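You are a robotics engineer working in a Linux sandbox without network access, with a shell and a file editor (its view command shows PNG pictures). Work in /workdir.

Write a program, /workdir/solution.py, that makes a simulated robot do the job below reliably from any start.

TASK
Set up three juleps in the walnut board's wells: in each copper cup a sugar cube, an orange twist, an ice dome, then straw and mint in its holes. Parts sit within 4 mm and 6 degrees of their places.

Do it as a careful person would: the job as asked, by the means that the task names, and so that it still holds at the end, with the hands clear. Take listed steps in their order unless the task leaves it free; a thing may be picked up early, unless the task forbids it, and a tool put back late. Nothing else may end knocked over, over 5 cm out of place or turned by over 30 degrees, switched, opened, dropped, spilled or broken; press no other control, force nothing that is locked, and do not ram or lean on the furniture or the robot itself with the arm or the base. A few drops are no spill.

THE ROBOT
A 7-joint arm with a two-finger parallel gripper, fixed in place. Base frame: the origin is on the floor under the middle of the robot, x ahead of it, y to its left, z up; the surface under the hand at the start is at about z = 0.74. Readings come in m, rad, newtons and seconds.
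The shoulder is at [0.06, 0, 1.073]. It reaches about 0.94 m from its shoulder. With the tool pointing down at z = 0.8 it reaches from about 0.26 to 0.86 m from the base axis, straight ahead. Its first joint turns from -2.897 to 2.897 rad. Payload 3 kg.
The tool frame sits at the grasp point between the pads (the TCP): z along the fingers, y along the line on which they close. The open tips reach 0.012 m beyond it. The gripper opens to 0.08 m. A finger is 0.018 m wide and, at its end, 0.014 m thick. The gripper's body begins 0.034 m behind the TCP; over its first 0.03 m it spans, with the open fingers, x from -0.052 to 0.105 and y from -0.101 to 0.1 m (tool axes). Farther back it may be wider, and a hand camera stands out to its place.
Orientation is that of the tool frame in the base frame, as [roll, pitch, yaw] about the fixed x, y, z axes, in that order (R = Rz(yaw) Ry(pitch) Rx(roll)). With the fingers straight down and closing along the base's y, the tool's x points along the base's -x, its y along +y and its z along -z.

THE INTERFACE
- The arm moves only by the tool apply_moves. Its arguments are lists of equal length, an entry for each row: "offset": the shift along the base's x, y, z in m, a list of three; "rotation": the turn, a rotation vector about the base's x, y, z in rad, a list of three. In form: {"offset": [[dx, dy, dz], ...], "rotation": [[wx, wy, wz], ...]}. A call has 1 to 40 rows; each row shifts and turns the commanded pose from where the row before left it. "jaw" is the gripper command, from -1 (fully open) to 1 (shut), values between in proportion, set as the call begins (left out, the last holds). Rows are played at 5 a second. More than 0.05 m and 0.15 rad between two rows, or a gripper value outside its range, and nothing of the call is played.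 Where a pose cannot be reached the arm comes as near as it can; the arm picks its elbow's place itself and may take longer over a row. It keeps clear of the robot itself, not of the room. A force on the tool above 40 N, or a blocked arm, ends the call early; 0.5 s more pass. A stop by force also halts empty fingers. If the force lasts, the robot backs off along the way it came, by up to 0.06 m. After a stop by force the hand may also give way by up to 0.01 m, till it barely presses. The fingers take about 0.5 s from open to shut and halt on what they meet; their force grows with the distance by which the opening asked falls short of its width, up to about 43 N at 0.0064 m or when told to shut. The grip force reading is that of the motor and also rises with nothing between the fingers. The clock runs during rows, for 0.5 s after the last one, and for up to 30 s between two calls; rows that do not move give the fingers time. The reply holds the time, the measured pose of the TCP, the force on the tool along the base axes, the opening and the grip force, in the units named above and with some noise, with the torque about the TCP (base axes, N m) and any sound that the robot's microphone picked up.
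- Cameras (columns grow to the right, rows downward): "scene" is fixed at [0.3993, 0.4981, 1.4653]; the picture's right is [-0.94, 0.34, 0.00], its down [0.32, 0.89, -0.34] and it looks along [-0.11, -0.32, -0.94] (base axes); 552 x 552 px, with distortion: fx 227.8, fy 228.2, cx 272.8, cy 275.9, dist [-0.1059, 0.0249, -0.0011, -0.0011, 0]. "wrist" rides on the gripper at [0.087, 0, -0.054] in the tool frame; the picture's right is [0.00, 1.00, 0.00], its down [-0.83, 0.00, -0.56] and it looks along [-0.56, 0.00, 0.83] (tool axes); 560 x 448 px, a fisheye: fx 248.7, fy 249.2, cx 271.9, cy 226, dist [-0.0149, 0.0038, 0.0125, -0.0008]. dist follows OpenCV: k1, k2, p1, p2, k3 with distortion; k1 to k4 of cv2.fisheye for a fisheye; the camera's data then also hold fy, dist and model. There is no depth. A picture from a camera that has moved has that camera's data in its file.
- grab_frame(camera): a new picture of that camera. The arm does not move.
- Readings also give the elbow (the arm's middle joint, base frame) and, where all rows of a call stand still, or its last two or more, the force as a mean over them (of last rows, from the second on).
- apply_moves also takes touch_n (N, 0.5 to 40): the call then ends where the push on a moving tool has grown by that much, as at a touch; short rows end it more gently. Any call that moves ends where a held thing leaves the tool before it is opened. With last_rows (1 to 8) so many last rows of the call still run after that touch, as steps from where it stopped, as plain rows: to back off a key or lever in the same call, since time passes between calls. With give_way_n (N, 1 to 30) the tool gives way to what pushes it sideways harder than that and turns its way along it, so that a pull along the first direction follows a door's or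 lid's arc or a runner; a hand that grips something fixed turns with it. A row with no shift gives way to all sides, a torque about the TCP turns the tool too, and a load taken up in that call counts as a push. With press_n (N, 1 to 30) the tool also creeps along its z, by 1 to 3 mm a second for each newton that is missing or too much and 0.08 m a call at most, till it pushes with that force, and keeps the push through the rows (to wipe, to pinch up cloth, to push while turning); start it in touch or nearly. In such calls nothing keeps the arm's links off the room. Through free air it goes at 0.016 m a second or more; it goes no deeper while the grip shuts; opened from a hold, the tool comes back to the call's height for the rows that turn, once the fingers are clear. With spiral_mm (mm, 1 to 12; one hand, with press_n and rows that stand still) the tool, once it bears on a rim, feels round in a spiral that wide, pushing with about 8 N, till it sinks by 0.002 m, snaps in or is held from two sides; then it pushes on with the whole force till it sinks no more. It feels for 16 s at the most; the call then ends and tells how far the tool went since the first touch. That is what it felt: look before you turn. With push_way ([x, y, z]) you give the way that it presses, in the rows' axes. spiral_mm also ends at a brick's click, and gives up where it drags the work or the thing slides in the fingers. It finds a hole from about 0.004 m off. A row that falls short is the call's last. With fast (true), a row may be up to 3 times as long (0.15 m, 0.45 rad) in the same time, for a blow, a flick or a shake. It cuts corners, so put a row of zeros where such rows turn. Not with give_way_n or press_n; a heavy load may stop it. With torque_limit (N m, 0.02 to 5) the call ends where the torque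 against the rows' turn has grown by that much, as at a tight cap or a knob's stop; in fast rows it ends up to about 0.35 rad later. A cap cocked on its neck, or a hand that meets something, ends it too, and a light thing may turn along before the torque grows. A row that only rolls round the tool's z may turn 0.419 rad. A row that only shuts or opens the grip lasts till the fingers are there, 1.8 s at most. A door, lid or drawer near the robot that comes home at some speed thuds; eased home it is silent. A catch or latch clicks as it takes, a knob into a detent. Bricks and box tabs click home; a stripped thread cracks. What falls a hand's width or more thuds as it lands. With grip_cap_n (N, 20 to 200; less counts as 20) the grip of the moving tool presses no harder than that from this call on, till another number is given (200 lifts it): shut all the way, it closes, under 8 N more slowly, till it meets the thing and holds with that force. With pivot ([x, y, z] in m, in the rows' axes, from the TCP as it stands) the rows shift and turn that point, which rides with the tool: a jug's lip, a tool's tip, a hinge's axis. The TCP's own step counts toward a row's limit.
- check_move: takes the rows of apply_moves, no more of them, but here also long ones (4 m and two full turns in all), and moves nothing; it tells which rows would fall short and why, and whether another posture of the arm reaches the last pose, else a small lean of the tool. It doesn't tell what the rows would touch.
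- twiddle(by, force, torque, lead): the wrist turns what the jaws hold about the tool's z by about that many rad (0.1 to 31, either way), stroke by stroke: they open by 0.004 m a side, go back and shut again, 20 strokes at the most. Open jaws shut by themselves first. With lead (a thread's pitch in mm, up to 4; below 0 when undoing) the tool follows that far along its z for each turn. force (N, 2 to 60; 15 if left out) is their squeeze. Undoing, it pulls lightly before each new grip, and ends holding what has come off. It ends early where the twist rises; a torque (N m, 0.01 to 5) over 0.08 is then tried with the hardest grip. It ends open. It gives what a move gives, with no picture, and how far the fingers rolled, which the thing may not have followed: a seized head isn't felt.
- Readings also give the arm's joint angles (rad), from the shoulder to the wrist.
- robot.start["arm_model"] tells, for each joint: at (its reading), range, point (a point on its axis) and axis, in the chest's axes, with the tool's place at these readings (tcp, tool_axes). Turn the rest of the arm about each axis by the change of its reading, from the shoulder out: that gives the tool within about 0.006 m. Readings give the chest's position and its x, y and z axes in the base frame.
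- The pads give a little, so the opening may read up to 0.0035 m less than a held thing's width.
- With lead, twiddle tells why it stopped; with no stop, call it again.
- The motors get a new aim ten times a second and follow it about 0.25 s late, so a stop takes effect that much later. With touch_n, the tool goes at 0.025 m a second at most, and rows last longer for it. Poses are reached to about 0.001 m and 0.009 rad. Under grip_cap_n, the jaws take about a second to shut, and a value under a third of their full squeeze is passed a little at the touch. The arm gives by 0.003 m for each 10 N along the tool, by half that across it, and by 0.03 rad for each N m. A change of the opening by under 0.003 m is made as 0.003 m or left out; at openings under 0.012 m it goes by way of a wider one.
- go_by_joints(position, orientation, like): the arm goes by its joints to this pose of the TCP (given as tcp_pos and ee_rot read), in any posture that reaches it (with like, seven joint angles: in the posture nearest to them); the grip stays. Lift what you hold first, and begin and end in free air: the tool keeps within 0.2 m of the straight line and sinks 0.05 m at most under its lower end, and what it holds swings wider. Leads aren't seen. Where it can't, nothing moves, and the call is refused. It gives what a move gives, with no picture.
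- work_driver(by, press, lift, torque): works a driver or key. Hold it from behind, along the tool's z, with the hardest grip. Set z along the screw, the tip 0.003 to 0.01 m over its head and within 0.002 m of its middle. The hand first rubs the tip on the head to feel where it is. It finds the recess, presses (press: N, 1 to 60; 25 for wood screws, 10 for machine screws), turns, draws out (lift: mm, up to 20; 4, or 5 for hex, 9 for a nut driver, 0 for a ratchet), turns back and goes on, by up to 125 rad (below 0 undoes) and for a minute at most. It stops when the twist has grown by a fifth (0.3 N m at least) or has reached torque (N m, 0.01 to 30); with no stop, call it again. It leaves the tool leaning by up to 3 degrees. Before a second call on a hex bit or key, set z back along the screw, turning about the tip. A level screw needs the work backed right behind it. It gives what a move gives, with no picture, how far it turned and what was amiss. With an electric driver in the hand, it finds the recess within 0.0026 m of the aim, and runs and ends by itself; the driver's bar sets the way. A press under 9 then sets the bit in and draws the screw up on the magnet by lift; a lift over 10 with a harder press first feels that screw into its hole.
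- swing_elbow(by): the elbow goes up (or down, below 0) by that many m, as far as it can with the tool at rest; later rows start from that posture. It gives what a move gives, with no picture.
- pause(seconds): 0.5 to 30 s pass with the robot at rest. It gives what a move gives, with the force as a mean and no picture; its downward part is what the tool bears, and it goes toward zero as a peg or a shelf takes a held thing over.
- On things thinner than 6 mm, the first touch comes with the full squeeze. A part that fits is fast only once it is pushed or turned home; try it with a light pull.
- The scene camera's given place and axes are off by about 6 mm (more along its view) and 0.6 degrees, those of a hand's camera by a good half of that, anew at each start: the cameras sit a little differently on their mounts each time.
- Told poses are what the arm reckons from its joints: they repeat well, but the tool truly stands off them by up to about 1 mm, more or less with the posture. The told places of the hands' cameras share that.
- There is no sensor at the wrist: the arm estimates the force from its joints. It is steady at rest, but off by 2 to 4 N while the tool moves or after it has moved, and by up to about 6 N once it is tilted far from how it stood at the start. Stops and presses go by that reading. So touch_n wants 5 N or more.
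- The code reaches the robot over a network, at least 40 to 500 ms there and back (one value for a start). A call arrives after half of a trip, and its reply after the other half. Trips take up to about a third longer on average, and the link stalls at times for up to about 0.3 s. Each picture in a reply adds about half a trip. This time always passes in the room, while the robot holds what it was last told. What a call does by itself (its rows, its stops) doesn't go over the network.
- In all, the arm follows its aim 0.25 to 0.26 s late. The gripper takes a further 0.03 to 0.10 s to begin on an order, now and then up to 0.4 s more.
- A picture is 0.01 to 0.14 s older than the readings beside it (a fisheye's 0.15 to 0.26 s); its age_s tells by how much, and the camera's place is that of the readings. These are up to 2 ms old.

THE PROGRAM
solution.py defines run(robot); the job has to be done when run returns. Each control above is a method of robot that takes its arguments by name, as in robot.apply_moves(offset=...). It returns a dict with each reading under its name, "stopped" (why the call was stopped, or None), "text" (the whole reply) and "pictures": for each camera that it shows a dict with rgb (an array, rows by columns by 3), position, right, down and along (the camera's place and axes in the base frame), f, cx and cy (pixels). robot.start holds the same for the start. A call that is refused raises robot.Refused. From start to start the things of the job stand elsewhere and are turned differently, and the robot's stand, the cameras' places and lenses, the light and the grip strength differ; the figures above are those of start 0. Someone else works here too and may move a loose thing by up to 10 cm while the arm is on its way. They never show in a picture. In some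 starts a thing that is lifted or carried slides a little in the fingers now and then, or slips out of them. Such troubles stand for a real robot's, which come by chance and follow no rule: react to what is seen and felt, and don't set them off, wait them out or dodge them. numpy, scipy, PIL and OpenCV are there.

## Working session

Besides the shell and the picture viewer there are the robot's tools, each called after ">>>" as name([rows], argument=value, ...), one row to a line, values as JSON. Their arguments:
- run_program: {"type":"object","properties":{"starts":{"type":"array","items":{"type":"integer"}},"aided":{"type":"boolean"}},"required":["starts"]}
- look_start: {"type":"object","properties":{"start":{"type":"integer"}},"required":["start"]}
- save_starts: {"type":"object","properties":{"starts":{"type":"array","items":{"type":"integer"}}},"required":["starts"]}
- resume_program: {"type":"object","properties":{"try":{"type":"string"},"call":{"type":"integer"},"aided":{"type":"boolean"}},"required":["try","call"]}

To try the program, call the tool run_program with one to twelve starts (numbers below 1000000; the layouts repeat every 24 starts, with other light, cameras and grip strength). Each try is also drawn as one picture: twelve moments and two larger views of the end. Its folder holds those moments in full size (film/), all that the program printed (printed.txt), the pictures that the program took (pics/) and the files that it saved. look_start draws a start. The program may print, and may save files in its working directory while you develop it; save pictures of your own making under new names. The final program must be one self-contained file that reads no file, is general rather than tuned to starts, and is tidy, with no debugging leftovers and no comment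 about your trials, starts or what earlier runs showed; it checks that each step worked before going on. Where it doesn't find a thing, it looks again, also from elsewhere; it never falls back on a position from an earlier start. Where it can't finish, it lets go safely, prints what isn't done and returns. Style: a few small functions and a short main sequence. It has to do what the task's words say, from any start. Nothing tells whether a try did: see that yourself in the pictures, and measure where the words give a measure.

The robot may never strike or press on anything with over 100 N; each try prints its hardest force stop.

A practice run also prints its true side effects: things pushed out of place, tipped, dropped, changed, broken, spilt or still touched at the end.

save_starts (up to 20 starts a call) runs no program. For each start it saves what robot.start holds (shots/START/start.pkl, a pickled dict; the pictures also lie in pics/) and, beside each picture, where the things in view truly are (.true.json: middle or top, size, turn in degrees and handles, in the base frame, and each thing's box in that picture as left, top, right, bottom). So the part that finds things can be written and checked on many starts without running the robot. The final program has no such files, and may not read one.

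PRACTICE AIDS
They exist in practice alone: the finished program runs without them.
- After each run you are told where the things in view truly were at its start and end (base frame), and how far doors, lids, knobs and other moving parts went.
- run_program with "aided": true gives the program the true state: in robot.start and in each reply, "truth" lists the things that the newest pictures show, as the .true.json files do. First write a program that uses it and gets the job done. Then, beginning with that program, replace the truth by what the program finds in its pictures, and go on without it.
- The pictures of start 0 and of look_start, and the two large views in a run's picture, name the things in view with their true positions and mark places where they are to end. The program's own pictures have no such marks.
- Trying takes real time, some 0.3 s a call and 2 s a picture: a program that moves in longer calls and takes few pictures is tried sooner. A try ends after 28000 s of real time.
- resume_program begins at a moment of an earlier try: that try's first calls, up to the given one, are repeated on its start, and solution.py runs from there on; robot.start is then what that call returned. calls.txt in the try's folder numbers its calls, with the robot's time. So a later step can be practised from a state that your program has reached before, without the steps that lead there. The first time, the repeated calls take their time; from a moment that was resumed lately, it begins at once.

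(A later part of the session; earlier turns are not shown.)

```bash
cd /workdir; cat mk.sh sm.sh lg.sh lr.sh; cat exp/log.py; ls runs | cut -c1-3 | uniq -c | tail -12; ./sm.sh 055 | cut -c1-260 | head -60
```

```text
#!/bin/bash
# usage: mk.sh extra.py  -> solution.py = src/* + extra
cat src/*.py "$@" > solution.py
#!/bin/bash
# usage: sm.sh run  -> per start: troubles and last inspection per part
for d in runs/$1_start*; do n=$(basename $d); echo "== $n $(grep END $d/log.txt | awk '{print $1,"calls",$5,"s"}')"
python3 - $d/log.txt <<'P'
import sys,re,collections
step=None; out=collections.OrderedDict(); seen={}; t0={}
for l in open(sys.argv[1]):
    w=l.split()
    if len(w)<3: continue
    if w[2]=='FIT': step=w[-2][:5]+w[-1]; out.setdefault(step,[]); t0[step]=w[0]
    elif w[2]=='PRINT':
        t=' '.join(w[3:]); t=re.sub(r'\b(a|an|the|copper|sugar|orange|ice|stalk) ','',t)[:26]; out.setdefault(step,[]).append('%s:%s'%(w[0],t))
    elif w[2]=='inspect':
        m=re.search(r'true-est \[(.*?)\] yaw (\S+) tilt (\d+)',l)
        if m:
            v=[float(x) for x in m.group(1).split()]; e=sum(x*x for x in v)**.5; y=0 if step[:3] in('cup','str','sta') or 'straw' in l else abs(float(m.group(2)))
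            out[step].append('(%.1f %d %s%s)'%(e,y,m.group(3),' X' if e>4 or y>6 or int(m.group(3))>6 else ''))
        else: out[step].append('(?)')
    elif w[2]=='see':
        m=re.search(r'true-est \[(.*?)\] yaw (\S+) tilt (\d+) err \[(.*?)\] (\S+)',l)
        if m:
            v=[float(x) for x in m.group(4).split()]; e=sum(x*x for x in v)**.5; tl=int(m.group(3)); tl=abs((tl+45)%90-45) if w[4]=='cube' else tl
            seen.setdefault(step,{})[w[4]]='(%s %.1f %d %d%s)'%(w[4][0],e,abs(float(m.group(5))),tl,' X' if e>3.5 or abs(float(m.group(5)))>5.5 or tl>5 else '')
    elif 'Traceback' in l: out.setdefault(step,[]).append('CRASH')
    elif w[2]=='laid': out[step].append('laid')
    elif w[2]=='poke': out[step].append('poke')
    elif w[2]=='UNWIND' and step: pass
    elif w[2]=='CAUGHT': out[step].append('c')
for k,v in out.items():
    if k in seen: v=v+[''.join(seen[k].values())]
    if len(v)!=1 or 'X' in v[0] or v[0][0]!='(':
        r=[]
        for x in v:
            key=x.split(':')[-1]
            if r and r[-1][1]==key: r[-1][2]+=1
            else: r.append([x,key,1])
        print('  ',k,'@'+t0.get(k,''),' '.join(x+('*%d'%n if n>1 else '') for x,_,n in r)[:330])
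P
done
#!/bin/bash
# usage: lg.sh run_dir [from-pattern] [to-pattern]
sed -e 's/stopped in row \([0-9]*\): the force on the tool changed.*as the tool got/touch r\1/; s/; the commanded pose is now the measured one//; s/TRUE vs seat: true-est/T/; s/true-est/t-e/; s/  */ /g; s/\[ /[/g' runs/$1/log.txt | awk '{$2="";print}' | awk '{k=$0; sub(/^[0-9]+ +/,"",k); if(k!=p)print; p=k}' | cut -c1-170
#!/bin/bash
# usage: lr.sh run from to  (call numbers)
./lg.sh $1 | awk -v a=$2 -v b=$3 '$1>=a && $1<=b' | grep -v -E "CALL swing|settle|  level " | sed -e 's/ level \[.*//; s/thread_in/thr/; s/measure_load/ml/'


# ---------------------------------------------------------------- development log
import pickle, sys, traceback, time
np.set_printoptions(linewidth=200, suppress=True, precision=1)
LOG = dict(frames=[], events=[], calls=[], tag=[], truth={})
_out = open('log.txt', 'w')
def say(*a):
    _print('%4d %6.1f' % (len(LOG['calls']), LOG['calls'][-1]['time_s'] if LOG['calls'] else 0), *a, file=_out, flush=True)
_print = print
def print(*a):
    say('PRINT', *a)
NAMES = {'copper cup': 'cup', 'sugar cube': 'cube', 'orange twist': 'twist', 'ice dome': 'dome', 'straw': 'straw', 'mint stalk': 'mint', 'walnut board': 'board'}
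def true_of(part, at=None):
    at = part.middle if at is None else at
    T = [t for t in LOG.get('T', []) if NAMES[part.kind.name] in t['name'] and 'block' not in t['name']]
    return min(T, key=lambda t: np.linalg.norm(t['centre'] - at), default=None)
def versus(part):
    t = true_of(part)
    if t is None: return 'no truth'
    return 'true-est %s yaw %.0f tilt %d' % ((t['centre'] - part.middle) * 1e3, np.degrees(wrap(np.radians(t['yaw']) - part.yaw, 2 * np.pi / part.kind.turns)), t['tilt'])
class Spy:
    def __init__(s, robot): s.r = robot; s.start = robot.start; s.Refused = robot.Refused
    def __getattr__(s, name):
        f = getattr(s.r, name)
        def call(**k):
            r = f(**k)
            LOG['calls'].append({**{q: r.get(q) for q in ('time_s', 'tcp_pos', 'ee_rot', 'contact_force', 'grip_width', 'finger_force', 'stopped', 'joint angles', 'sound')}, 'name': name, 'tag': '/'.join(LOG['tag'])})
            if r.get('time_s') is None: LOG['calls'][-1]['time_s'] = LOG['calls'][-2]['time_s']
            if name == 'grab_frame': LOG['T'] = r.get('truth', [])
            if r.get('stopped'): say('STOP', '/'.join(LOG['tag']), r['stopped'][:150], r.get('contact_force'), r.get('tcp_pos'))
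            if name not in ('grab_frame', 'apply_moves'): say('CALL', name, r['text'][:100].replace('\n', ' '))
            elif 'short' in r['text']: say('SHORT', '/'.join(LOG['tag']), r['text'][:160].replace('\n', ' '))
            if r.get('sound'): say('SOUND', r['sound'])
            return r
        return call
def traced(name, after=None, owner=None):
    f = getattr(owner, name) if owner else globals()[name]
    def g(*a, **k):
        LOG['tag'].append(name)
        try: r = f(*a, **k)
        finally: LOG['tag'].pop()
        if after: after(r, *a, **k)
        return r
    setattr(owner, name, g) if owner else globals().__setitem__(name, g)
def _frame(r, hand):
    rec = dict(call=len(LOG['calls']), p=hand.pose.p, R=hand.pose.R, width=hand.width, tag='/'.join(LOG['tag']), truth=LOG['T'], step=LOG.get('step'),
               load=hand.load and hand.load.kind.name, held=hand.load and tuple(hand.held), cam={k: v for k, v in r[0].items() if k != 'rgb'})
    LOG['frames'].append(rec); LOG['mount'], LOG['white'] = hand.mount, hand.white
    if hand.load:
        q = Part(hand.load.kind, [0, 0, 0]); q.pose = hand.pose @ hand.held; t = true_of(q)
        if t: say('   held', rec['tag'], 'off', (t['centre'] - q.middle) @ hand.pose.R * 1e3, 'tilt %d/%.0f' % (t['tilt'], np.degrees(np.arccos(min(q.way[2], 1)))), 'yaw %.0f' % np.degrees(wrap(np.radians(t['yaw']) - q.yaw, 2 * np.pi / q.kind.turns)), 'w %.1f f %.1f' % (hand.width * 1e3, hand.squeeze), 'level', turn_vector(q.pose.R @ turn(-q.yaw * UP))[:2] * 1e3 if q.way[2] > 0.99 else '')
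def _inspect(r, counter, kind, well):
    seat = counter.place(kind, well); q = Part(kind, seat.p, bearing(seat.R[:, 0]))
    say('   inspect', kind.name, well, 'TRUE vs seat:', versus(q), '| seen', r and ('foot %s mid %s yaw %.1f tilt %.1f q %.2f' % ((r.foot - seat.p) @ seat.R * 1e3, (r.middle - q.middle) @ seat.R * 1e3, np.degrees(wrap(r.yaw - q.yaw, 2 * np.pi / kind.turns)), np.degrees(np.arccos(r.way[2])), r.quality)))
    LOG['events'].append(('inspect', len(LOG['frames']), kind.name, well, tuple(seat), true_of(q)))
def _survey(c, hand):
    say('survey mount', hand.mount * 1e3, [(NAMES[k.name], sum(p.kind is k for p in c.loose)) for k in KINDS[1:]], 'board %.0f' % np.degrees(wrap(c.board.yaw - c.far + np.pi / 2)))
    LOG['counter'] = c
traced('frame', _frame, Hand)
traced('survey', _survey)
traced('inspect', _inspect)
traced('look_closely', lambda r, c, part, *a: say('   close', versus(part)))
traced('plan', lambda r, c, part, *a, **k: len(a) > 2 or say('   plan', part.middle * 1e3, '%.1f' % r[0], '' if r[1] is None else 'tilt %.2f' % np.arccos(-r[1].R[2, 2])), Counter)
traced('look_about', lambda r, c, kinds, spot: say('   about', [p.middle * 1e3 for p in c.loose if p.kind in kinds]), Counter)
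traced('still_shows', lambda r, *a: r or say('   NOT THERE'))
traced('fit_held_cup', lambda r, pic, pose: say('   fit_cup q %.2f' % r.quality, 'moved', (r.foot - pose.p) @ pic.tool.R * 1e3, versus(r)))
def _level(r, h, axes): say('   level', (h.pose.R[:, 2] - axes[:, 2]) * 1e3, (told_axes(LOG['frames'][-1]['cam']).T @ tool_from_camera(h.sights)[0])[:, 2] * 1e3 - axes[:, 2] * 1e3)
traced('level', _level, Hand)
traced('settle', lambda r, h, goal, *a: say('   settle', (goal.p - (h.pose @ h.held).p)[:2] * 1e3), Hand)
traced('pinch_lightly', lambda r, h, *a: say('   pinch', r, h.width, h.squeeze), Hand)
traced('grip', None, Hand)
traced('fit_held', lambda r, pic, kind, pose: say('   fit_held q %.2f' % r.quality, 'moved', (r.foot - pose.p) @ pic.tool.R * 1e3, versus(r)))
traced('choose', lambda r, c, o, part: say('   choose', part.middle * 1e3, '%.1f' % r[0], r[1] and r[1].inverse()(CROWN * UP) * 1e3), Counter)
traced('lay_out', lambda r, *a: say('   laid out'))
for _n in ('take', 'fetch', 'set_cup', 'set_dome', 'drop_in', 'thread_in', 'stand_up', 'recover', 'measure_load', 'put_back', 'reseat', 'set_down', 'set_upright'): traced(_n)
_fit = fit
def fit(counter, kind, well, least=0.0):
    LOG['step'] = (kind.name, well); say('FIT', 'again' if least else '', kind.name, well); return _fit(counter, kind, well, least)
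_run = run
def run(robot):
    t = time.time()
    try: _run(Spy(robot))
    except Exception: say(traceback.format_exc()); _print('CRASH')
    say('END real %.0f' % (time.time() - t))
    c = LOG.pop('counter', None)
    if c: LOG.update(middle=c.middle, far=c.far, fixed=c.hand.relief.fixed, counter_map=c.hand.relief.counter, seats={(k.name, w): tuple(c.seat(k, w)) for k in KINDS[1:] for w in range(3) if c.host(k, w)})
    LOG['sights'] = c and c.hand.sights
    LOG['start'] = {k: v for k, v in robot.start.items() if k != 'pictures'}
    pickle.dump(LOG, open('log.pkl', 'wb'))
traced('fit_well', lambda r, pic, seat: say('   well', ((r.p - seat.p) @ pic.tool.R * 1e3)[:2]))
traced('edge_in', lambda r, *a: r or say('   CAUGHT'))
traced('feel_in', lambda r, *a: r or say('   CAUGHT'))

def _contents(r, c, well, pictures):
    fl = c.floor(well)
    for p in r:
        pl = c.place(p.kind, well)
        say('   see', p.kind.name, 'q %.2f' % p.quality, versus(p), 'err', (p.foot - pl.p) @ pl.R[:, :2] * 1e3, '%.1f' % np.degrees(wrap(p.yaw - bearing(pl.R[:, 0]), 2 * np.pi / p.kind.turns)), 'lens', fl.inverse()(pictures[-1].place) * 1e3)
    LOG['events'].append(('see', len(LOG['frames']), len(pictures), tuple(fl), [(p.kind.name, tuple(p.pose), p.quality) for p in r], [t for t in LOG['T'] if apart(t['centre'], fl.p) < 0.03]))
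traced('contents', _contents, Counter)
def _poke(r, hand, axes, floor, s, e):
    X = lambda z: '-' if z is None else '%.1f,%.1f' % (z.real * 1e3, z.imag * 1e3)
    say('   poke', X(s), X(e), 'did', X(r[0]), X(r[1]))
    LOG['events'].append(('poke', len(LOG['frames']), s, e, r, tuple(floor)))
traced('learn', lambda r, n, *a: say('   learn %.1f,%.1f +-%.1f' % (n.offsets.mean().real * 1e3, n.offsets.mean().imag * 1e3, n.offsets.std() * 1e3)), Nudger)
traced('unwind', lambda r, h, *a: say('   UNWIND'), Hand)
traced('poke', _poke)
traced('poker', lambda r, pl, stalk, seat: say('   poker', stalk.middle * 1e3, '%.1f' % r[0]), Planner)
traced('nudge')
traced('rake', lambda r, c, stalk: say('   RAKED', stalk.middle * 1e3))
traced('raking', lambda r, pl, stalk: say('   raking', stalk.middle * 1e3, '%.1f' % r[0], r[1] and (r[1][-1] - r[1][0]) * 1e3), Planner)
traced('follow_board', lambda r, c: say('   board', versus(c.board)), Counter)
traced('dome_offset', lambda r, *a: say('   dome off', r[:2] * 1e3))
traced('slide_of', lambda r, *a: abs(r) > 0.0008 and say('   slide %.1f' % (r * 1e3)))
traced('pinch_leaves', lambda r, h, *a: say('   leaves', r, '%.1f %.1f' % (h.width * 1e3, h.squeeze)), Hand)
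traced('search', lambda r, c, kinds, *a: len(kinds) > 1 or say('   searched', [(p.middle * 1e3, round(p.way[2], 2), round(p.quality, 2)) for p in c.loose if p.kind in kinds]), Counter)
      6 047
      4 048
      4 049
      4 050
      8 051
      6 052
     12 053
     10 054
     12 055
      6 056
      6 057
      4 058
== 055_start101 1159 calls 1845 s
   cube2 @205 poke*2 (c 1.5 2 0)
   twist2 @415 442:trouble: twist isn't where (c 1.4 2 0)(t 0.8 0 0)
   stalk2 @1128 laid*2 (4.0 0 4 X) (2.0 0 3)*2
   stalk1 @1137 (5.4 0 8 X) (1.7 0 3)*2
   stalk0 @1146 (4.3 0 7 X) (1.0 0 3)*2
== 055_start107 1218 calls 1777 s
   twist2 @359 poke*3 (c 1.1 0 0)(t 0.7 1 60 X)
   twist0 @497 laid (c 1.0 0 0)(t 1.0 0 0)
   dome0 @732 659:trouble: dome slipped from 732:trouble: no dome can be fo*2
   straw1 @886 c (1.2 0 0)
   stalk2 @1194 (170.6 0 80 X)*2 (85.9 0 3 X)
   stalk1 @1205 c (3.4 0 7 X) (2.1 0 3)*2 1216:not done: dome of julep 1 1216:not done: straw of julep 1 1216:not done: mint of julep 1
== 055_start108 1579 calls 2493 s
   cube2 @219 poke*5 (c 1.1 3 0)
   cube1 @353 poke (c 2.6 1 0)
   cube0 @455 poke*3 (c 0.7 0 0)
   straw1 @926 941:trouble: straw isn't where (1.0 0 0)
   stalk2 @1509 1122:trouble: fingers missed mi 1138:trouble: mint isn't where  laid (8.6 0 9 X) (8.9 0 7 X) (8.9 0 4 X)*2
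   stalk1 @1520 (3.5 0 7 X) (2.4 0 3) (4.8 0 6 X) (1.7 0 3)
   stalk0 @1562 laid (3.1 0 7 X) (2.0 0 3)*2
== 055_start112 1292 calls 2024 s
   twist1 @393 laid poke*4 (c 0.9 0 0)(t 2.4 2 0)
   dome2 @606 (312.0 77 0 X)
   straw1 @792 (86.7 0 0 X)
   stalk2 @1258 laid (2.4 0 7 X) (3.2 0 3)*2
   stalk1 @1270 (3.9 0 7 X) (3.9 0 8 X) (2.6 0 3)*2
   stalk0 @1279 1141:trouble: arm met something laid (85.5 0 3 X)*3
== 055_start113 1563 calls 2679 s
   cube1 @289 poke*9 (c 1.5 1 0)
   twist2 @507 poke*2 (c 1.5 2 0)(t 2.1 1 0)
   dome0 @754 (86.7 0 0 X)
   straw1 @843 (87.2 0 0 X)
   stalk2 @1529 laid (2.6 0 5) (3.9 0 8 X) (2.8 0 6) (2.7 0 3)*2
   stalk1 @1541 (3.8 0 7 X) (2.9 0 6) (2.4 0 7 X) (1.3 0 3) (1.3 0 4)
   stalk0 @1552 laid (89.2 0 3 X) (89.2 0 4 X)*4
== 055_start114 1386 calls 2163 s
   cup0 @175 c (0.9 0 0)
   cube2 @252 poke*2 (c 1.2 0 0)
   cube1 @351 poke*2 (c 1.4 0 0)
   twist1 @563 590:trouble: twist has rolled  (c 1.3 1 0)(t 0.9 1 0)
   dome1 @701 (87.6 0 0 X)
   straw2 @777 (255.2 0 0 X)
   stalk2 @1352 (2.6 0 7 X) (2.9 0 3)*2
   stalk1 @1366 laid (3.4 0 7 X) (2.0 0 3) (2.0 0 4)
   stalk0 @1375 laid (90.0 0 3 X) (90.0 0 4 X)*2
== 055_start119 3278 calls 5180 s
   cup1 @124 c (1.4 0 0)
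   cube2 @259 laid poke*4 (c 2.9 2 0)
   cube1 @455 poke*3 (c 1.6 0 0)
   twist2 @635 poke*13 (c 1.9 0 0)(t 2.9 2 0)
   twist0 @959 973:trouble: twist isn't where 1025:trouble: mint isn't where  poke*24 1368:trouble: mint isn't where  poke*13 (c 1.9 1 0)(t 2.4 0 0)
   straw2 @1748 1857:trouble: fingers missed st (471.5 0 0 X) 1955:trouble: straw didn't arri (1.1 0 0)
   straw1 @2369 c 2218:trouble: straw doesn't han 2303:trouble: no straw can be f*2
   straw0 @2433 2369:trouble: no straw can be f*2
   stalk2 @3228 2509:trouble: mint isn't where  2525:trouble: fingers met somet (2.5 0 4)*2
   stalk1 @3242 laid (89.3 0 4 X) 2670:trouble: mint didn't arriv 2693:trouble: arm met something laid (89.3 0 4 X) 2792:trouble: mint didn't arriv laid (89.3 0 4 X) 2945:trouble: mint didn't arriv (89.3 0 4 X) 3003:trouble: mint didn't arriv laid (89.3 0 4 X)
   stalk0 @3264 (145.5 0 99 X)*3 3273:not done: straw of julep 1 3273:not done: straw of julep 2 3273:not done: mint of julep 2
== 055_start142 1453 calls 2363 s
   cube1 @303 poke*3 (c 1.5 0 0)
```

```bash
cd /workdir; cat src/a_geom.py src/b_arm.py
```

```text
"""Sets up three juleps in the walnut board's wells, as the recipe card shows them.

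The hand camera surveys the counter and finds the parts. Each part is then looked at closely, gripped in
a way that keeps the hand clear at both ends, put in its place and checked there.
"""
from collections import namedtuple
from contextlib import suppress
from copy import copy
from itertools import chain, islice, product

import cv2
import numpy as np
from scipy import ndimage
from scipy.optimize import least_squares, minimize
from scipy.spatial.transform import Rotation

UP = np.array([0.0, 0.0, 1.0])
TOOL_DOWN = np.diag([-1.0, 1.0, -1.0])
LENS = np.array([0.087, 0.0, -0.054])      # the hand camera's nominal place in the tool frame
PAD = (0.009, 0.0092, 0.0094)              # a finger pad's half width, thickness and reach beyond the TCP
FINGERTIP = 0.012

COUNTER = 0.74
FLOOR = 0.004                              # the thickness of a cup's floor, of the dish and of the ice pan
BOARD_SIZE = (0.135, 0.0475, 0.022)        # half length, half width, height
WELL_PITCH, WELL_RADIUS, WELL_DEPTH = 0.088, 0.0264, 0.010
CUP_HEIGHT, CUP_MOUTH, CUP_FOOT, CUP_INSIDE = 0.095, 0.0282, 0.0251, 0.022
HOLE_HEIGHT, HOLE_DEPTH, HOLE_OFFSET, HOLE_RADIUS = 0.078, 0.056, 0.0125, 0.0041
HOLE_PLAY = 0.0027                         # of a stalk, from the middle of a dome's hole to each of its four walls
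CUBE_SIDE, TWIST_TOP = 0.015, 0.0115
STICK, CROWN = 0.1245, 0.110               # the length of a straw or stalk; where a stalk's leaves sit
STRAW_RADIUS, STEM_RADIUS = 0.0035, 0.0022
BLOCK_DEPTH = 0.03                         # of the holes in which straws and stalks are stored
POKE_HEIGHT = 0.0028                       # of a stalk's tip over a cup's floor while it nudges

# outline: (height, radius) pairs. seat: where its foot belongs, in the frame of what carries it.
# grip: the height at which it is held. tilts: of the tool against its axis, the best first.
# sides: the yaws at which it can be gripped. turns: in how many positions round its axis it looks the same.
# width: between the pads. pinch: the opening asked to hold it. opening: to reach round it.
Kind = namedtuple("Kind", "name outline seat grip tilts sides turns width pinch opening")
ROUND = 24
ALL_ROUND = tuple(np.arange(ROUND) * 2 * np.pi / ROUND)
BOARD = Kind("walnut board", None, None, None, None, None, 2, None, None, None)
CUP = Kind("copper cup", ((0, 0.026), (CUP_HEIGHT, 0.030)), (0, 0, BOARD_SIZE[2] - WELL_DEPTH),
           0.084, (0, 0.2, -0.2, 0.4, 0.6, 0.8, 1.0), ALL_ROUND, ROUND, 0.0585, 0.054, 0.072)
CUBE = Kind("sugar cube", ((0, 0.0105), (CUBE_SIDE, 0.0105)), (0, -0.009, FLOOR),
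            0.0178, (0, 0.2, -0.2, 0.3, -0.3), ALL_ROUND[::6], 4, 0.0144, 0.011, 0.024)
TWIST = Kind("orange twist", ((0, 0.012), (0.014, 0.012)), (0, 0.0095, FLOOR),
             0.0132, (0, 0.2, -0.2, 0.3, -0.3), ALL_ROUND[::12], 1, 0.0144, 0.011, 0.023)
DOME = Kind("ice dome", ((0, 0.023), (0.05, 0.026), (0.052, 0.029), (0.066, 0.026), (0.076, 0.016), (0.08, 0.003)),
            (0, 0, 0.045), 0.056, (0, 0.15, -0.15, 0.3, -0.3, 0.55, 0.8, 1.0), ALL_ROUND[1::2], 2, 0.056, 0.051, 0.068)
STRAW = Kind("straw", ((0, STRAW_RADIUS), (STICK, STRAW_RADIUS)), (HOLE_OFFSET, 0, HOLE_HEIGHT - HOLE_DEPTH),
             0.113, (0, 0.2, -0.15, 0.4, 0.6), ALL_ROUND, ROUND, 0.007, 0.0069, 0.018)
MINT = Kind("mint stalk", ((0, STEM_RADIUS), (0.098, STEM_RADIUS), (0.103, 0.012), (CROWN, 0.0155), (0.118, 0.012),
                           (STICK, 0.003)), (-HOLE_OFFSET, 0, HOLE_HEIGHT - HOLE_DEPTH),
            CROWN, (0, 0.3, 0.75, 0.9, 0.62, 1.1, 1.3, 1.45), ALL_ROUND, ROUND, 0.030, 0.026, 0.039)
KINDS = (BOARD, CUP, CUBE, TWIST, DOME, STRAW, MINT)


# ------------------------------------------------------------------ geometry

def unit(v):
    v = np.asarray(v, float)
    return v / (np.linalg.norm(v, axis=-1, keepdims=True) + 1e-12)


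def turn(vector):
    return cv2.Rodrigues(np.asarray(vector, float))[0]


def turn_vector(matrix):
    return Rotation.from_matrix(matrix).as_rotvec()


def wrap(angle, period=2 * np.pi):
    return (angle + period / 2) % period - period / 2


def heading(angle):
    return np.array([np.cos(angle), np.sin(angle), 0.0])


def bearing(v):
    return np.arctan2(v[1], v[0])


def at_height(p, z):
    return np.array([p[0], p[1], z])


def apart(a, b):
    """Distance between two places, seen from above."""
    return np.hypot(a[0] - b[0], a[1] - b[1])


def facing(yaw, tilt=0.0):
    """Tool axes with the fingers down, the camera looking along yaw, and the fingers tilted that way."""
    return turn(yaw * UP) @ turn([0.0, -tilt, 0.0]) @ TOOL_DOWN


def swing(a, b):
    """The shortest rotation vector that turns direction a into direction b."""
    axis = np.cross(a, b)
    return unit(axis) * np.arctan2(np.linalg.norm(axis), np.dot(a, b))


def ramp(x, low, high):
    """Goes from 0 at low to 1 at high."""
    return np.clip((x - low) / (high - low), 0.0, 1.0)


def circle(count):
    """Level directions all round."""
    angles = np.arange(count) * 2 * np.pi / count
    return np.c_[np.cos(angles), np.sin(angles), np.zeros(count)]


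def ring_round(way, radius):
    """Eight offsets round a direction."""
    return radius * circle(8) @ turn(swing(UP, way)).T


def box_skin(low, high, step):
    """Points on the faces of a box."""
    axes = [np.linspace(a, b, int(abs(b - a) / step) + 2) for a, b in zip(low, high)]
    points = np.stack(np.meshgrid(*axes), -1).reshape(-1, 3)
    return points[((points == low) | (points == high)).any(1)]


def thinned(points, cell):
    """One point from each small cube of space."""
    return points[np.unique(np.round(points / cell) @ [1e8, 1e4, 1.0], return_index=True)[1]]


class Pose(namedtuple("Pose", "p R")):
    """A place and three axes. pose @ other chains poses, pose(points) carries points out of its frame."""

    def __matmul__(self, other):
        return Pose(self.p + self.R @ other.p, self.R @ other.R)

    def __call__(self, points):
        return self.p + np.asarray(points) @ self.R.T

    def inverse(self):
        return Pose(-self.p @ self.R, self.R.T)

    def shifted(self, by):
        return Pose(self.p + by, self.R)

    def backed(self, by):
        return self.shifted(-by * self.R[:, 2])

    def spun(self, angle):
        return Pose(self.p, self.R @ turn(angle * UP))


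class Part:
    """A thing of the job. Its frame sits under its middle, z along its axis, x to the right once it is in place."""

    def __init__(self, kind, foot, yaw=0.0, way=UP, quality=1.0):
        self.kind, self.quality = kind, quality
        self.pose = Pose(np.array(foot, float), turn(swing(UP, way)) @ turn(yaw * UP))

    foot = property(lambda self: self.pose.p)
    way = property(lambda self: self.pose.R[:, 2])
    yaw = property(lambda self: bearing(self.pose.R[:, 0]))
    fallen = property(lambda self: self.kind in (CUP, DOME) and self.way[2] < 0.9)
    middle = property(lambda self: self.pose(UP * (self.kind.outline[-1][0] / 2 if self.kind.outline else 0.0)))

    def face(self, yaw):
        """Of the positions that the pictures can't tell apart, takes the one nearest to yaw."""
        self.pose = self.pose.spun(yaw + wrap(self.yaw - yaw, 2 * np.pi / max(self.kind.turns, 2)) - self.yaw)
        return self


def slope_of(kind):
    """How the axis of a cup, dome or stalk rises as it lies on the counter."""
    return {CUP: 0.045, DOME: 0.15, MINT: 0.12}[kind]


def skin(kind, step=0.0015):
    """Points on the surface of a thing, in its own frame."""
    if kind is BOARD:
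        return box_skin([-BOARD_SIZE[0], -BOARD_SIZE[1], BOARD_SIZE[2]], BOARD_SIZE, step)
    corners = np.array([(0.0, 0.0), *kind.outline, (kind.outline[-1][0], 0.0)])
    rings = np.vstack([np.linspace(a, b, int(np.linalg.norm(b - a) / step) + 2) for a, b in zip(corners, corners[1:])])
    return np.vstack([height * UP + radius * circle(int(2 * np.pi * radius / step) + 3) for height, radius in rings])


# ------------------------------------------------------------------ the arm

class Kinematics:
    """The arm's joints, to tell beforehand which poses it can reach."""

    def __init__(self, start):
        model = start["arm_model"]
        chest = np.array(start["chest position"])
        self.zero = np.array(model["at"])
        self.limits = np.array(model["range"])
        self.points = np.array(model["point"]) + chest
        self.axes = unit(model["axis"])
        self.tcp = np.array(model["tcp"]) + chest
        self.tool = Rotation.from_euler("xyz", start["ee_rot"]).as_matrix()
        self.shoulder = self.points[0]

    def forward(self, q):
        R, t, points, axes = np.eye(3), np.zeros(3), [], []
        for point, axis, angle in zip(self.points, self.axes, q - self.zero):
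            points.append(R @ point + t)
            axes.append(R @ axis)
            R = R @ turn(axis * angle)
            t = points[-1] - R @ point
        return R @ self.tcp + t, R @ self.tool, np.array(points), np.array(axes)

    def azimuth(self, p):
        return bearing(p - self.shoulder)

    def split(self, pose):
        """A tool orientation as its lean from straight down and a yaw within the last joint's range."""
        lean = swing(-UP, pose.R[:, 2])
        yaw = bearing(-(turn(-lean) @ pose.R)[:, 0])
        middle = self.azimuth(pose.p) - self.limits[6].mean()
        return lean, middle + wrap(yaw - middle)

    def swivel(self, q):
        """How far the elbow is swung aside from its highest place."""
        shoulder, elbow, wrist = self.forward(q)[2][[0, 3, 4]]
        normal = unit(np.cross(wrist - shoulder, elbow - shoulder))
        return np.arcsin(abs(normal[2]) / np.hypot(*unit(wrist - shoulder)[:2]) / 1.001)

    def wound_up(self, q):
        """Tells whether the elbow is swung far aside, the shoulder near its stop, or the wrist flipped over."""
        return self.swivel(q) > 0.5 or abs(q[0]) > 2.6 or (q[5] < 0 and abs(q[4]) > 1)

    @staticmethod
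    def unease(q):
        """A cost for an elbow that is stretched or folded, and for a wrist so straight that it may flip over."""
        return 2 * ramp(q[3], 0.8, 0.5) + 2 * ramp(q[3], 2.7, 3.0) + 2 * ramp(q[5], 0.25, -0.1)

    def forearm(self, q):
        """Points round the forearm, which bends to one side between its two ends."""
        _, _, points, axes = self.forward(q)
        rim = circle(16) @ turn(swing(UP, axes[5])).T
        sections = ((0.0, -0.045, 0.13, 0.054), (0.04, 0.05, 0.125, 0.044), (0.08, 0.04, 0.115, 0.042),
                    (0.12, 0.0, 0.1, 0.046), (0.16, -0.05, 0.085, 0.055), (0.21, -0.055, 0.06, 0.055))
        return np.vstack([points[4] - back * axes[4] + side * axes[5] + radius * rim
                          for back, first, last, radius in sections for side in np.arange(first, last + 0.006, 0.012)])

    def solve(self, pose):
        """Elbow-up joint angles for a pose, or None where it lies out of easy reach."""
        low, high = self.limits[:, 0] + 0.06, self.limits[:, 1] - 0.06
        low[[2, 3, 5]], high[2] = (-0.1, 0.56, -0.2), 0.1
        azimuth = self.azimuth(pose.p)
        q = np.array([azimuth, 0.4, 0.0, 1.9, 0.0, 0.8, azimuth - self.split(pose)[1]])
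        for _ in range(60):
            q = np.clip(q, low, high)
            here, axes_now, points, axes = self.forward(q)
            error = np.r_[pose.p - here, 0.3 * turn_vector(pose.R @ axes_now.T)]
            if np.linalg.norm(error) < 5e-4:
                return q
            J = np.vstack([np.cross(axes, here - points).T, 0.3 * axes.T])
            step = J.T @ np.linalg.solve(J @ J.T + 2e-4 * np.eye(6), error)
            J[:, ((q <= low) & (step < 0)) | ((q >= high) & (step > 0))] = 0.0
            step = J.T @ np.linalg.solve(J @ J.T + 2e-4 * np.eye(6), error)
            q = q + step * min(1.0, 0.4 / (np.abs(step).max() + 1e-9))
        return None


class Arm:
    """Moves the tool to absolute poses and keeps the newest readings."""

    def __init__(self, robot):
        self.robot = robot
        self.joints = Kinematics(robot.start)
        self.read(robot.start)
        self.aim, self.resting = self.pose, False

    def read(self, reply):
        self.pose = Pose(np.array(reply["tcp_pos"]), Rotation.from_euler("xyz", reply["ee_rot"]).as_matrix())
        self.q, self.stopped = np.array(reply["joint angles"]), reply.get("stopped")
        self.width, self.squeeze = reply["grip_width"], reply["finger_force"]

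    def steps(self, start, end, stride):
        """Poses from start to end, near enough to each other to be rows."""
        (lean0, yaw0), (lean1, yaw1) = self.joints.split(start), self.joints.split(end)
        angle = np.linalg.norm(lean1 - lean0) + abs(yaw1 - yaw0)
        count = int(np.ceil(max(np.linalg.norm(end.p - start.p) / stride, angle / 0.14, 1)))
        return [Pose(start.p + (end.p - start.p) * s,
                     turn(lean0 + (lean1 - lean0) * s) @ facing(yaw0 + (yaw1 - yaw0) * s))
                for s in np.arange(1, count + 1) / count]

    def miss(self):
        """How far the tool stands from its aim, a turn of a tenth of a radian counting as a centimetre."""
        return max(np.linalg.norm(self.pose.p - self.aim.p), 0.1 * np.linalg.norm(turn_vector(self.pose.R @ self.aim.R.T)))

    def play(self, *poses, stride=0.04, **options):
        """Sends the rows that lead through the poses; tells whether they all ran."""
        path = [self.aim]
        for pose in poses:
            path += self.steps(path[-1], pose, stride)
        self.resting = len(poses) > 2 and poses[-1] is poses[-3]
        for first in range(0, len(path) - 1, 40):
            part = path[first:first + 41]
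            self.read(self.robot.apply_moves(
                offset=[(b.p - a.p).tolist() for a, b in zip(part, part[1:])],
                rotation=[turn_vector(b.R @ a.R.T).tolist() for a, b in zip(part, part[1:])], **options))
            self.aim = part[-1]
            if self.stopped or self.miss() > 0.012:
                self.aim, self.resting = self.pose, False
                return False
        return True

    def move(self, *poses, **options):
        """Goes through the poses, making up for a small shortfall; tells whether the last one was reached."""
        for _ in range(3):
            if not self.play(*poses, **options):
                return False
            if self.miss() < 0.002:
                return True
            self.aim, poses = self.pose, poses[-1:]
        return False

    def feel(self, *poses):
        """Goes slowly through the poses; tells whether it got there without touching anything."""
        return self.play(*poses, touch_n=6)

    def rest(self):
        if not self.resting:
            self.play(self.aim, self.aim, self.aim)

    def open(self, width, rows=2):
        self.play(*[self.aim] * rows, jaw=float(np.clip(1 - width / 0.04, -1, 1)), grip_cap_n=20)
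        self.resting = False

    def by_joints(self, pose):
        """Goes to a pose in free air and takes the elbow-up posture there."""
        like = self.joints.solve(pose)
        if like is not None:
            with suppress(self.robot.Refused):
                self.read(self.robot.go_by_joints(position=pose.p.tolist(), like=like.tolist(),
                                                  orientation=Rotation.from_matrix(pose.R).as_euler("xyz").tolist()))
                self.aim, self.resting = self.pose, False

    def raise_elbow(self):
        if self.joints.swivel(self.q) > 0.15:
            with suppress(self.robot.Refused):
                self.read(self.robot.swing_elbow(by=0.2))
                self.move(self.aim)
```

```bash
cd /workdir; cat src/i_hand.py src/j_count.py
```

```text
# ------------------------------------------------------------------ moving, looking and gripping

class Trouble(Exception):
    """Something that keeps a step from going as planned."""


class Missing(Trouble):
    """A trouble that another go at the step wouldn't mend."""


class Hand(Arm):
    """The arm with its camera and its load. It keeps clear of what its relief holds."""

    def __init__(self, robot):
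        super().__init__(robot)
        self.mount, self.white, self.relief = np.zeros(6), None, None
        self.load = self.held = self.span = None
        self.sights, self.dice = [], np.random.default_rng(0)

    def shape(self):
        """Points on the hand and its load, in the tool frame."""
        load = [self.held(skin(self.load.kind, 0.004))] if self.load else []
        return np.vstack([hand_skin(self.width)] + load)

    def headroom(self, pose, shape):
        return self.relief.headroom(pose(shape)) if self.relief else 0.0

    def holds(self, kind):
        """A straw is held too lightly for the grip force to tell; the camera checks on that."""
        return abs(self.width - self.span) < 0.004 and (self.squeeze > 3 or kind is STRAW)

    def check_load(self):
        if self.load and not self.holds(self.load.kind):
            raise Trouble(f"the {self.load.kind.name} slipped from the fingers")

    def go(self, *poses, **options):
        arrived = self.move(*poses, **options)
        self.check_load()
        if not arrived:
            raise Trouble("the arm was stopped on its way")

    def within_reach(self, pose):
        """The pose, drawn towards the middle of the arm's range as far as it has to be."""
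        way = heading(self.joints.azimuth(pose.p)) * np.sign(0.55 - apart(pose.p, self.joints.shoulder))
        nearer = (pose.shifted(pull * way) for pull in np.arange(0, 0.3, 0.015))
        return next((near for near in nearer if self.joints.solve(near) is not None), pose)

    def clearance(self, shape, *poses):
        """The level at which the tool passes over everything from pose to pose, and how far that lifts it at most."""
        path = [poses[0]] + [step for start, end in zip(poses, poses[1:]) for step in self.steps(start, end, 0.015)]
        rises = np.maximum([self.headroom(pose, shape) for pose in path], 0.0)
        return max(rises + [pose.p[2] for pose in path]), rises.max()

    def go_round(self, goal):
        """Goes half the way to a pose, so that the load passes beside tall things rather than over them."""
        shape, way = thinned(self.shape(), 0.012), self.steps(self.aim, goal, 0.015)
        half = way[len(way) // 2]
        direct = self.clearance(shape, self.aim, goal)[0]
        if direct > max(self.aim.p[2], goal.p[2]) + 0.015:
            vias = [half.shifted(far * aside) for far in (0.07, 0.14, 0.21) for aside in circle(8)]
            options = [(self.clearance(shape, self.aim, via, goal)[0] + 0.1 * apart(via.p, half.p), via) for via in vias]
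            for cost, via in sorted(options, key=lambda option: option[0]):
                if cost < direct and self.joints.solve(via) is not None:
                    return self.pass_over(via.shifted(UP * max(self.headroom(via, self.shape()), 0.0)))

    def pass_over(self, goal):
        """Goes to a pose, over whatever stands in the way; tells whether the joints could follow."""
        (level, rise), way = self.clearance(self.shape(), self.aim, goal), []
        if rise > 0.001:
            way = [self.within_reach(Pose(at_height(end.p, level), end.R)) for end in (self.aim, self.aim, goal, goal)]
        arrived = self.move(*way, goal, goal, goal, goal)
        self.check_load()
        if self.stopped:
            raise Trouble("the arm met something on its way")
        return arrived

    def aloft(self, pose):
        """A pose like this one, high over the counter and at an easy reach."""
        return self.within_reach(Pose(at_height(self.joints.shoulder, 1.09) + 0.47 * heading(self.joints.azimuth(pose.p)),
                                      pose.R))

    def unwind(self, goal):
        """Rises, straightening a wrist that has flipped over, and takes a fresh posture high over the goal."""
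        self.pass_over(self.aloft(self.aim))
        for _ in range(8):
            if self.pose.p[2] > 0.99:
                return self.by_joints(self.aloft(goal))
            self.move(Pose(self.pose.p + 0.05 * UP, self.joints.forward(np.r_[self.q[:5], max(self.q[5], -0.2), self.q[6]])[1]))

    def travel(self, goal):
        """Goes to a pose, and unwinds the arm where it has wound itself up on the way."""
        if self.load and self.load.kind is CUP:
            self.go_round(goal)
        if not self.pass_over(goal) or self.joints.wound_up(self.q):
            self.unwind(goal)
            if not self.pass_over(goal):
                raise Trouble("the arm couldn't get to a place")

    def frame(self):
        self.rest()
        self.check_load()
        data = self.robot.grab_frame(camera="wrist")["pictures"]["wrist"]
        self.sights.append((self.pose.R, told_axes(data)))
        return data, self.pose, self.width

    def snap(self):
        """A picture, with the tool's pose as the camera's data tell it, which is finer than the arm's reading.
        It also keeps track of a straw, which slides easily between the fingers."""
        data, pose, width = self.frame()
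        tool = Pose(pose.p, told_axes(data).T @ tool_from_camera(self.sights)[0])
        picture = Picture(data, tool, width, self.mount, self.white)
        if self.load and self.load.kind is STRAW:
            self.held = self.held.backed(-slide_of(picture, tool @ self.held))
        return picture

    def level(self, axes):
        """Rocks the wrist until it comes to rest along these axes, more exactly than it can be told to."""
        goal = Pose(self.aim.p, tool_from_camera(self.sights)[1] @ axes)
        for slack in np.linspace(0.0008, 0.002, 50):
            if (np.linalg.norm(self.pose.R[:, 2] - goal.R[:, 2]) < slack + 0.0004
                    and np.linalg.norm(self.snap().tool.R[:, 2] - axes[:, 2]) < slack):
                return
            self.go(Pose(goal.p, turn(self.dice.uniform(-0.04, 0.04, 3)) @ goal.R), goal)

    def settle(self, goal, slack=0.0004):
        """Nudges the load until its foot stands over the goal's, making up for the play in the joints."""
        for allowed in np.linspace(slack, 2 * slack, 16):
            miss = goal.p - (self.pose @ self.held).p
            if np.hypot(*miss[:2]) < allowed:
                return
            self.go(self.aim.shifted(np.clip(0.8 * miss, -0.002, 0.002) * [1, 1, 0]))

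    def viewpoint(self, lens, yaw, tilt):
        """The pose that takes the camera to a place, or as near as the arm and the things on the counter let it."""
        azimuth, shape = self.joints.azimuth(lens), self.shape()
        yaw = azimuth + np.clip(0.8 + wrap(yaw - azimuth - 0.8), -1.85, 3.45)
        way = heading(azimuth) * np.sign(0.55 - apart(lens, self.joints.shoulder))
        for pull, lean in product(np.arange(0, 0.3, 0.02), (0.0, 0.15, 0.3)):
            R = turn(lean * np.cross(UP, way)) @ facing(yaw, tilt)
            pose = Pose(lens + pull * way - R @ LENS, R)
            pose = pose.shifted(UP * max(self.headroom(pose, shape), 0.0))
            if self.joints.solve(pose) is not None:
                return pose
        return self.aim

    def look(self, lens, yaw, tilt=0.0):
        self.travel(self.viewpoint(lens, yaw, tilt))
        return self.snap()

    def look_round(self, spot, yaw, height=0.16, spread=0.3):
        """Three pictures of a spot from above, facing along yaw unless another way gets nearer."""
        best = (np.inf, [])
        for aside in (0.0, 0.5 * np.pi, -0.5 * np.pi, np.pi):
            lenses = spot + height * (UP + spread * np.array([[-1.1, 1, 0], [-1.1, -1, 0], [0.4, 0, 0]])
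                                      @ turn((yaw + aside) * UP).T)
            poses = [self.viewpoint(lens, yaw + aside, -0.15) for lens in lenses]
            miss = sum(2 * apart(pose(LENS), lens) + 0.5 * (pose(LENS) - lens)[2] for pose, lens in zip(poses, lenses))
            best = min(best, (miss + 0.01 * abs(aside), poses), key=lambda option: option[0])
            if best[0] < 0.03:
                break
        pictures = []
        for pose in best[1]:
            self.travel(pose)
            pictures.append(self.snap())
        return pictures

    def firmness(self):
        """The grip force, as the mean of a few readings."""
        readings = []
        for _ in range(4):
            self.play(self.aim)
            readings.append(self.squeeze)
        return np.mean(readings)

    def pinch_lightly(self, kind):
        """The jaws stop only roughly where asked, and would crush a straw if asked for less than its width.
        So they close to about that width until they happen to bite, and the bite lasts through a small lift."""
        here = self.aim
        for spare in np.r_[np.linspace(0.0004, 0.0001, 30), np.linspace(0.0001, 0.0, 15)]:
            self.open(kind.pinch + spare, rows=5)
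            if self.squeeze > 0.9 and self.firmness() > 1.3:
                self.go(here.shifted(0.004 * UP))
                if self.firmness() > 1.1:
                    self.go(here)
                    return True
                self.go(here)
            elif self.width < kind.width - 0.0008:
                return False
            self.open(self.dice.uniform(0.013, kind.opening))
        return False

    def pinch_leaves(self):
        """Leaves give way under a firm grip, so the jaws close a little farther each time until they hold them."""
        for width in min(self.span + 0.0025, MINT.width) - np.arange(0.0023, 0.0095, 0.0009):
            self.open(width, rows=4)
            if self.squeeze > 5 and self.firmness() > 7:
                return True
            self.open(width + 0.005)
        return False

    def grip(self, part, grasp):
        """Closes on a part and works out how it sits between the pads."""
        self.span = girth(part, self.pose)
        if part.kind is STRAW:
            caught = self.pinch_lightly(STRAW)
        elif part.kind is MINT:
            caught = self.pinch_leaves()
        else:
            self.open(part.kind.pinch + self.span - part.kind.width)
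            self.play(self.aim)
            caught = self.holds(part.kind)
        if not caught:
            raise Trouble(f"the fingers missed the {part.kind.name}")
        off = self.snap().tool.inverse() @ part.pose @ grasp
        self.load, self.span = part, self.width
        self.held = Pose(off.p * [1, 0, 1], turn(turn_vector(off.R) * [0, 1, 0])) @ grasp.inverse()

    def release(self):
        """Lets go, and draws the fingers back. A stalk is first loosened, so that it can't fall sideways."""
        part, self.load = self.load, None
        part.pose = self.pose @ self.held
        if part.kind is MINT:
            self.open(self.width + 0.003, rows=4)
        self.open(parting(part.kind))
        self.go(self.aim, self.aim.backed(0.04), stride=0.015)


# ------------------------------------------------------------------ knowing the counter

class Counter:
    """The board, the parts that lie loose, and those that have been put in their places."""

    def __init__(self, hand, middle, far):
        self.hand, self.middle, self.far = hand, middle, far
        self.board, self.loose, self.placed = None, [], [{}, {}, {}]
        self.planner = None

    def things(self, *but):
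        placed = [part for well in self.placed for part in well.values()]
        return [part for part in [self.board, *self.loose, *placed] if part not in but]

    def lying_stalks(self):
        return [part for part in self.loose if part.kind is MINT and part.way[2] < 0.9]

    def refresh(self):
        self.hand.relief.stand(self.things(self.hand.load))

    def host(self, kind, well):
        """What carries a part of this kind, or None while that is missing."""
        return self.board if kind is CUP else self.placed[well].get(DOME if kind in (STRAW, MINT) else CUP)

    def dome_at(self, spot):
        return next((well[DOME] for well in self.placed if DOME in well and apart(well[DOME].foot, spot) < 0.03), None)

    def place(self, kind, well):
        """Where a part belongs on the board."""
        stack = {CUP, kind, DOME} if kind in (STRAW, MINT) else {CUP, kind}
        return self.board.pose @ Pose(np.sum([part.seat for part in stack], 0) + [(well - 1) * WELL_PITCH, 0, 0], np.eye(3))

    def seat(self, kind, well):
        """Where a part has to go, the way that what carries it has come to stand."""
        host, place = self.host(kind, well), self.place(kind, well)
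        if host.kind is DOME:
            return Pose(host.pose(kind.seat), turn(host.yaw * UP))
        if kind is TWIST:  # it has to fall clear of the wall and the cube; its tail puts its middle right of its coil's
            cube = self.placed[well].get(CUBE)
            near = self.floor(well).inverse()(cube.foot)[1] - CUBE.seat[1] if cube else 0.0
            place = place.shifted(place.R @ [-0.0014, np.clip(near / 2 - 0.001, -0.0014, 0.0), 0.0])
        return place if kind is CUP else place.shifted(0.7 * at_height(host.foot - self.place(CUP, well).p, 0.0))

    def floor(self, well):
        """The middle of a cup's floor, with the board's axes."""
        return Pose(at_height(self.placed[well][CUP].foot, self.place(CUBE, well).p[2]), self.board.pose.R)

    def contents(self, well, pictures):
        """The cube and twist that have been put into a cup, as far as the pictures show them there."""
        parts = [fit_in_cup(kind, pictures, self.floor(well)) for kind in (CUBE, TWIST) if kind in self.placed[well]]
        return [part for part in parts if part.quality > 0.5]

    def plan(self, part, seat, host=None, *gone):
        """The cost of taking a part to a seat, the grasp, and the turn of the seat that goes with it."""
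        open_host = host if part.kind in (CUBE, TWIST, DOME) else None
        return self.planner.grasp(part, seat, self.things(part, *gone), self.things(part, open_host, *gone))

    def choose(self, options, part):
        """The cost of the best of the tool's poses at a part, and the grasp that it makes."""
        cost, pose = self.planner.among(self.things(part)).best(options, part.kind.opening)
        return cost, pose and part.pose.inverse() @ pose

    def count(self, kind):
        return sum(part.kind is kind for part in self.things())

    def note(self, kind, pictures, middle, reach):
        """Replaces what was known of a kind's loose parts round a place by what the pictures show."""
        def add(parts, spacing):
            for part in parts:
                if self.count(kind) < 3 and all(other.kind is not kind or np.linalg.norm(part.middle - other.middle) > spacing
                                                for other in self.things()):
                    self.loose.append(part.face(self.far - np.pi / 2) if kind.turns != ROUND and not part.fallen else part)

        self.loose = [part for part in self.loose if part.kind is not kind or apart(part.middle, middle) >= reach]
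        add(find(kind, pictures, middle, reach), 0.015)
        if kind in (CUP, DOME) and self.count(kind) < 3:
            add(find_dropped(kind, pictures, middle, reach), 0.05)

    def look_about(self, kinds, spot):
        """Looks for the loose parts of these kinds round a place, and all over for a cup or dome, which may have rolled."""
        self.hand.open(0.06)
        pictures = self.hand.look_round(at_height(spot, COUNTER), self.hand.joints.split(self.hand.aim)[1], 0.28)
        for kind in kinds:
            self.note(kind, pictures, spot, 0.17)
            if kind in (CUP, DOME) and self.count(kind) < 3:
                self.search([kind], self.sweep(-0.08))
        self.refresh()

    def follow_board(self):
        """Measures the board anew. If it has been shifted, so has all that stands on it."""
        self.hand.open(0.06)
        pictures = [picture for side in (-1, 1) for picture in
                    self.hand.look_round(self.board.pose([0.05 * side, 0, 0]), self.far + 0.7 * side, 0.26)]
        for board in find(BOARD, pictures, self.board.foot, 0.12):
            shift = board.face(self.board.yaw).pose @ self.board.pose.inverse()
            if max(apart(shift(end), end) for end in self.board.pose(np.outer([-1, 1], [WELL_PITCH, 0, 0]))) > 0.001:
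                for part in self.things(*self.loose):
                    part.pose = shift @ part.pose
        self.refresh()

    def sweep(self, shift=0.0):
        """Pictures of the whole working area, taken in rows."""
        far, left = heading(self.far), heading(self.far + np.pi / 2)
        rows = ((-0.21, np.linspace(0.32, -0.38, 11), 0.0), (-0.03, np.linspace(-0.38, 0.32, 11), 0.0),
                (0.1, np.linspace(0.26, -0.3, 9), np.pi))
        return [self.hand.look(self.middle + (depth + shift + 0.02 * (-1) ** k) * far + side * left + 1.07 * UP,
                               self.far + yaw, -0.25)
                for depth, sides, yaw in rows for k, side in enumerate(sides)]

    def search(self, kinds, pictures):
        for kind in kinds:
            self.note(kind, pictures, self.middle - 0.1 * heading(self.far) - 0.03 * heading(self.far + np.pi / 2), 0.45)


def overview(hand, shift):
    """Frames from high over the counter, all round the front of the robot."""
    frames = []
    for azimuth, radius, yaw in ((-0.1, 0.42, 0), (0.15, 0.55, 0.7), (0.4, 0.45, 0), (0.6, 0.58, -0.7),
                                 (0.85, 0.45, 0), (1.05, 0.58, 0.7), (1.35, 0.45, 0)):
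        lens = at_height(hand.joints.shoulder, 1.14) + (radius + shift) * heading(azimuth)
        hand.travel(hand.viewpoint(lens, azimuth + yaw, -0.15))
        frames.append(hand.frame())
    return frames


def survey(hand):
    """Measures the camera's mount, then finds the parts and all that stands round them."""
    for shift in (0.0, 0.06, -0.05):
        frames = overview(hand, shift)
        hand.white = white_of([frame[0] for frame in frames])
        pictures = [Picture(*frame, hand.mount, hand.white) for frame in frames]
        hand.mount = calibrate(pictures)
        domes = np.array([dome.foot for dome in find(DOME, pictures, np.array([0.45, 0.3, 0.0]), 0.55)[:3]])
        if len(domes) >= 2:
            break
    else:
        raise Trouble("the ice domes are nowhere to be seen")
    middle = at_height(domes.mean(0), 0.0)
    row = np.linalg.svd((domes - domes.mean(0))[:, :2])[2][0]
    counter = Counter(hand, middle, bearing(middle) + wrap(bearing(row) + np.pi / 2 - bearing(middle), np.pi))
    for shift in (0.0, -0.05):
        pictures = counter.sweep(shift)
        boards = find(BOARD, pictures, middle - 0.12 * heading(counter.far), 0.4)
        if boards:
            break
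    else:
        raise Trouble("the board is nowhere to be seen")
    counter.board = boards[0].face(counter.far - np.pi / 2)
    counter.search(KINDS[1:], pictures)
    hand.relief = Relief(surfaces(pictures), plain_marble(pictures, middle), counter.things(), middle,
                         heading(counter.far))
    counter.planner = Planner(hand.joints, hand.relief)
    return counter
```

```bash
cd /workdir; rm -rf src_058; cp -r src src_058; ./mk.sh exp/log.py; python3 -c "import solution"; rm -f log.txt; df -h . | tail -1; du -sh runs
```

```text
/dev/vda        252G   15G   67G  19% /
13G	runs
```

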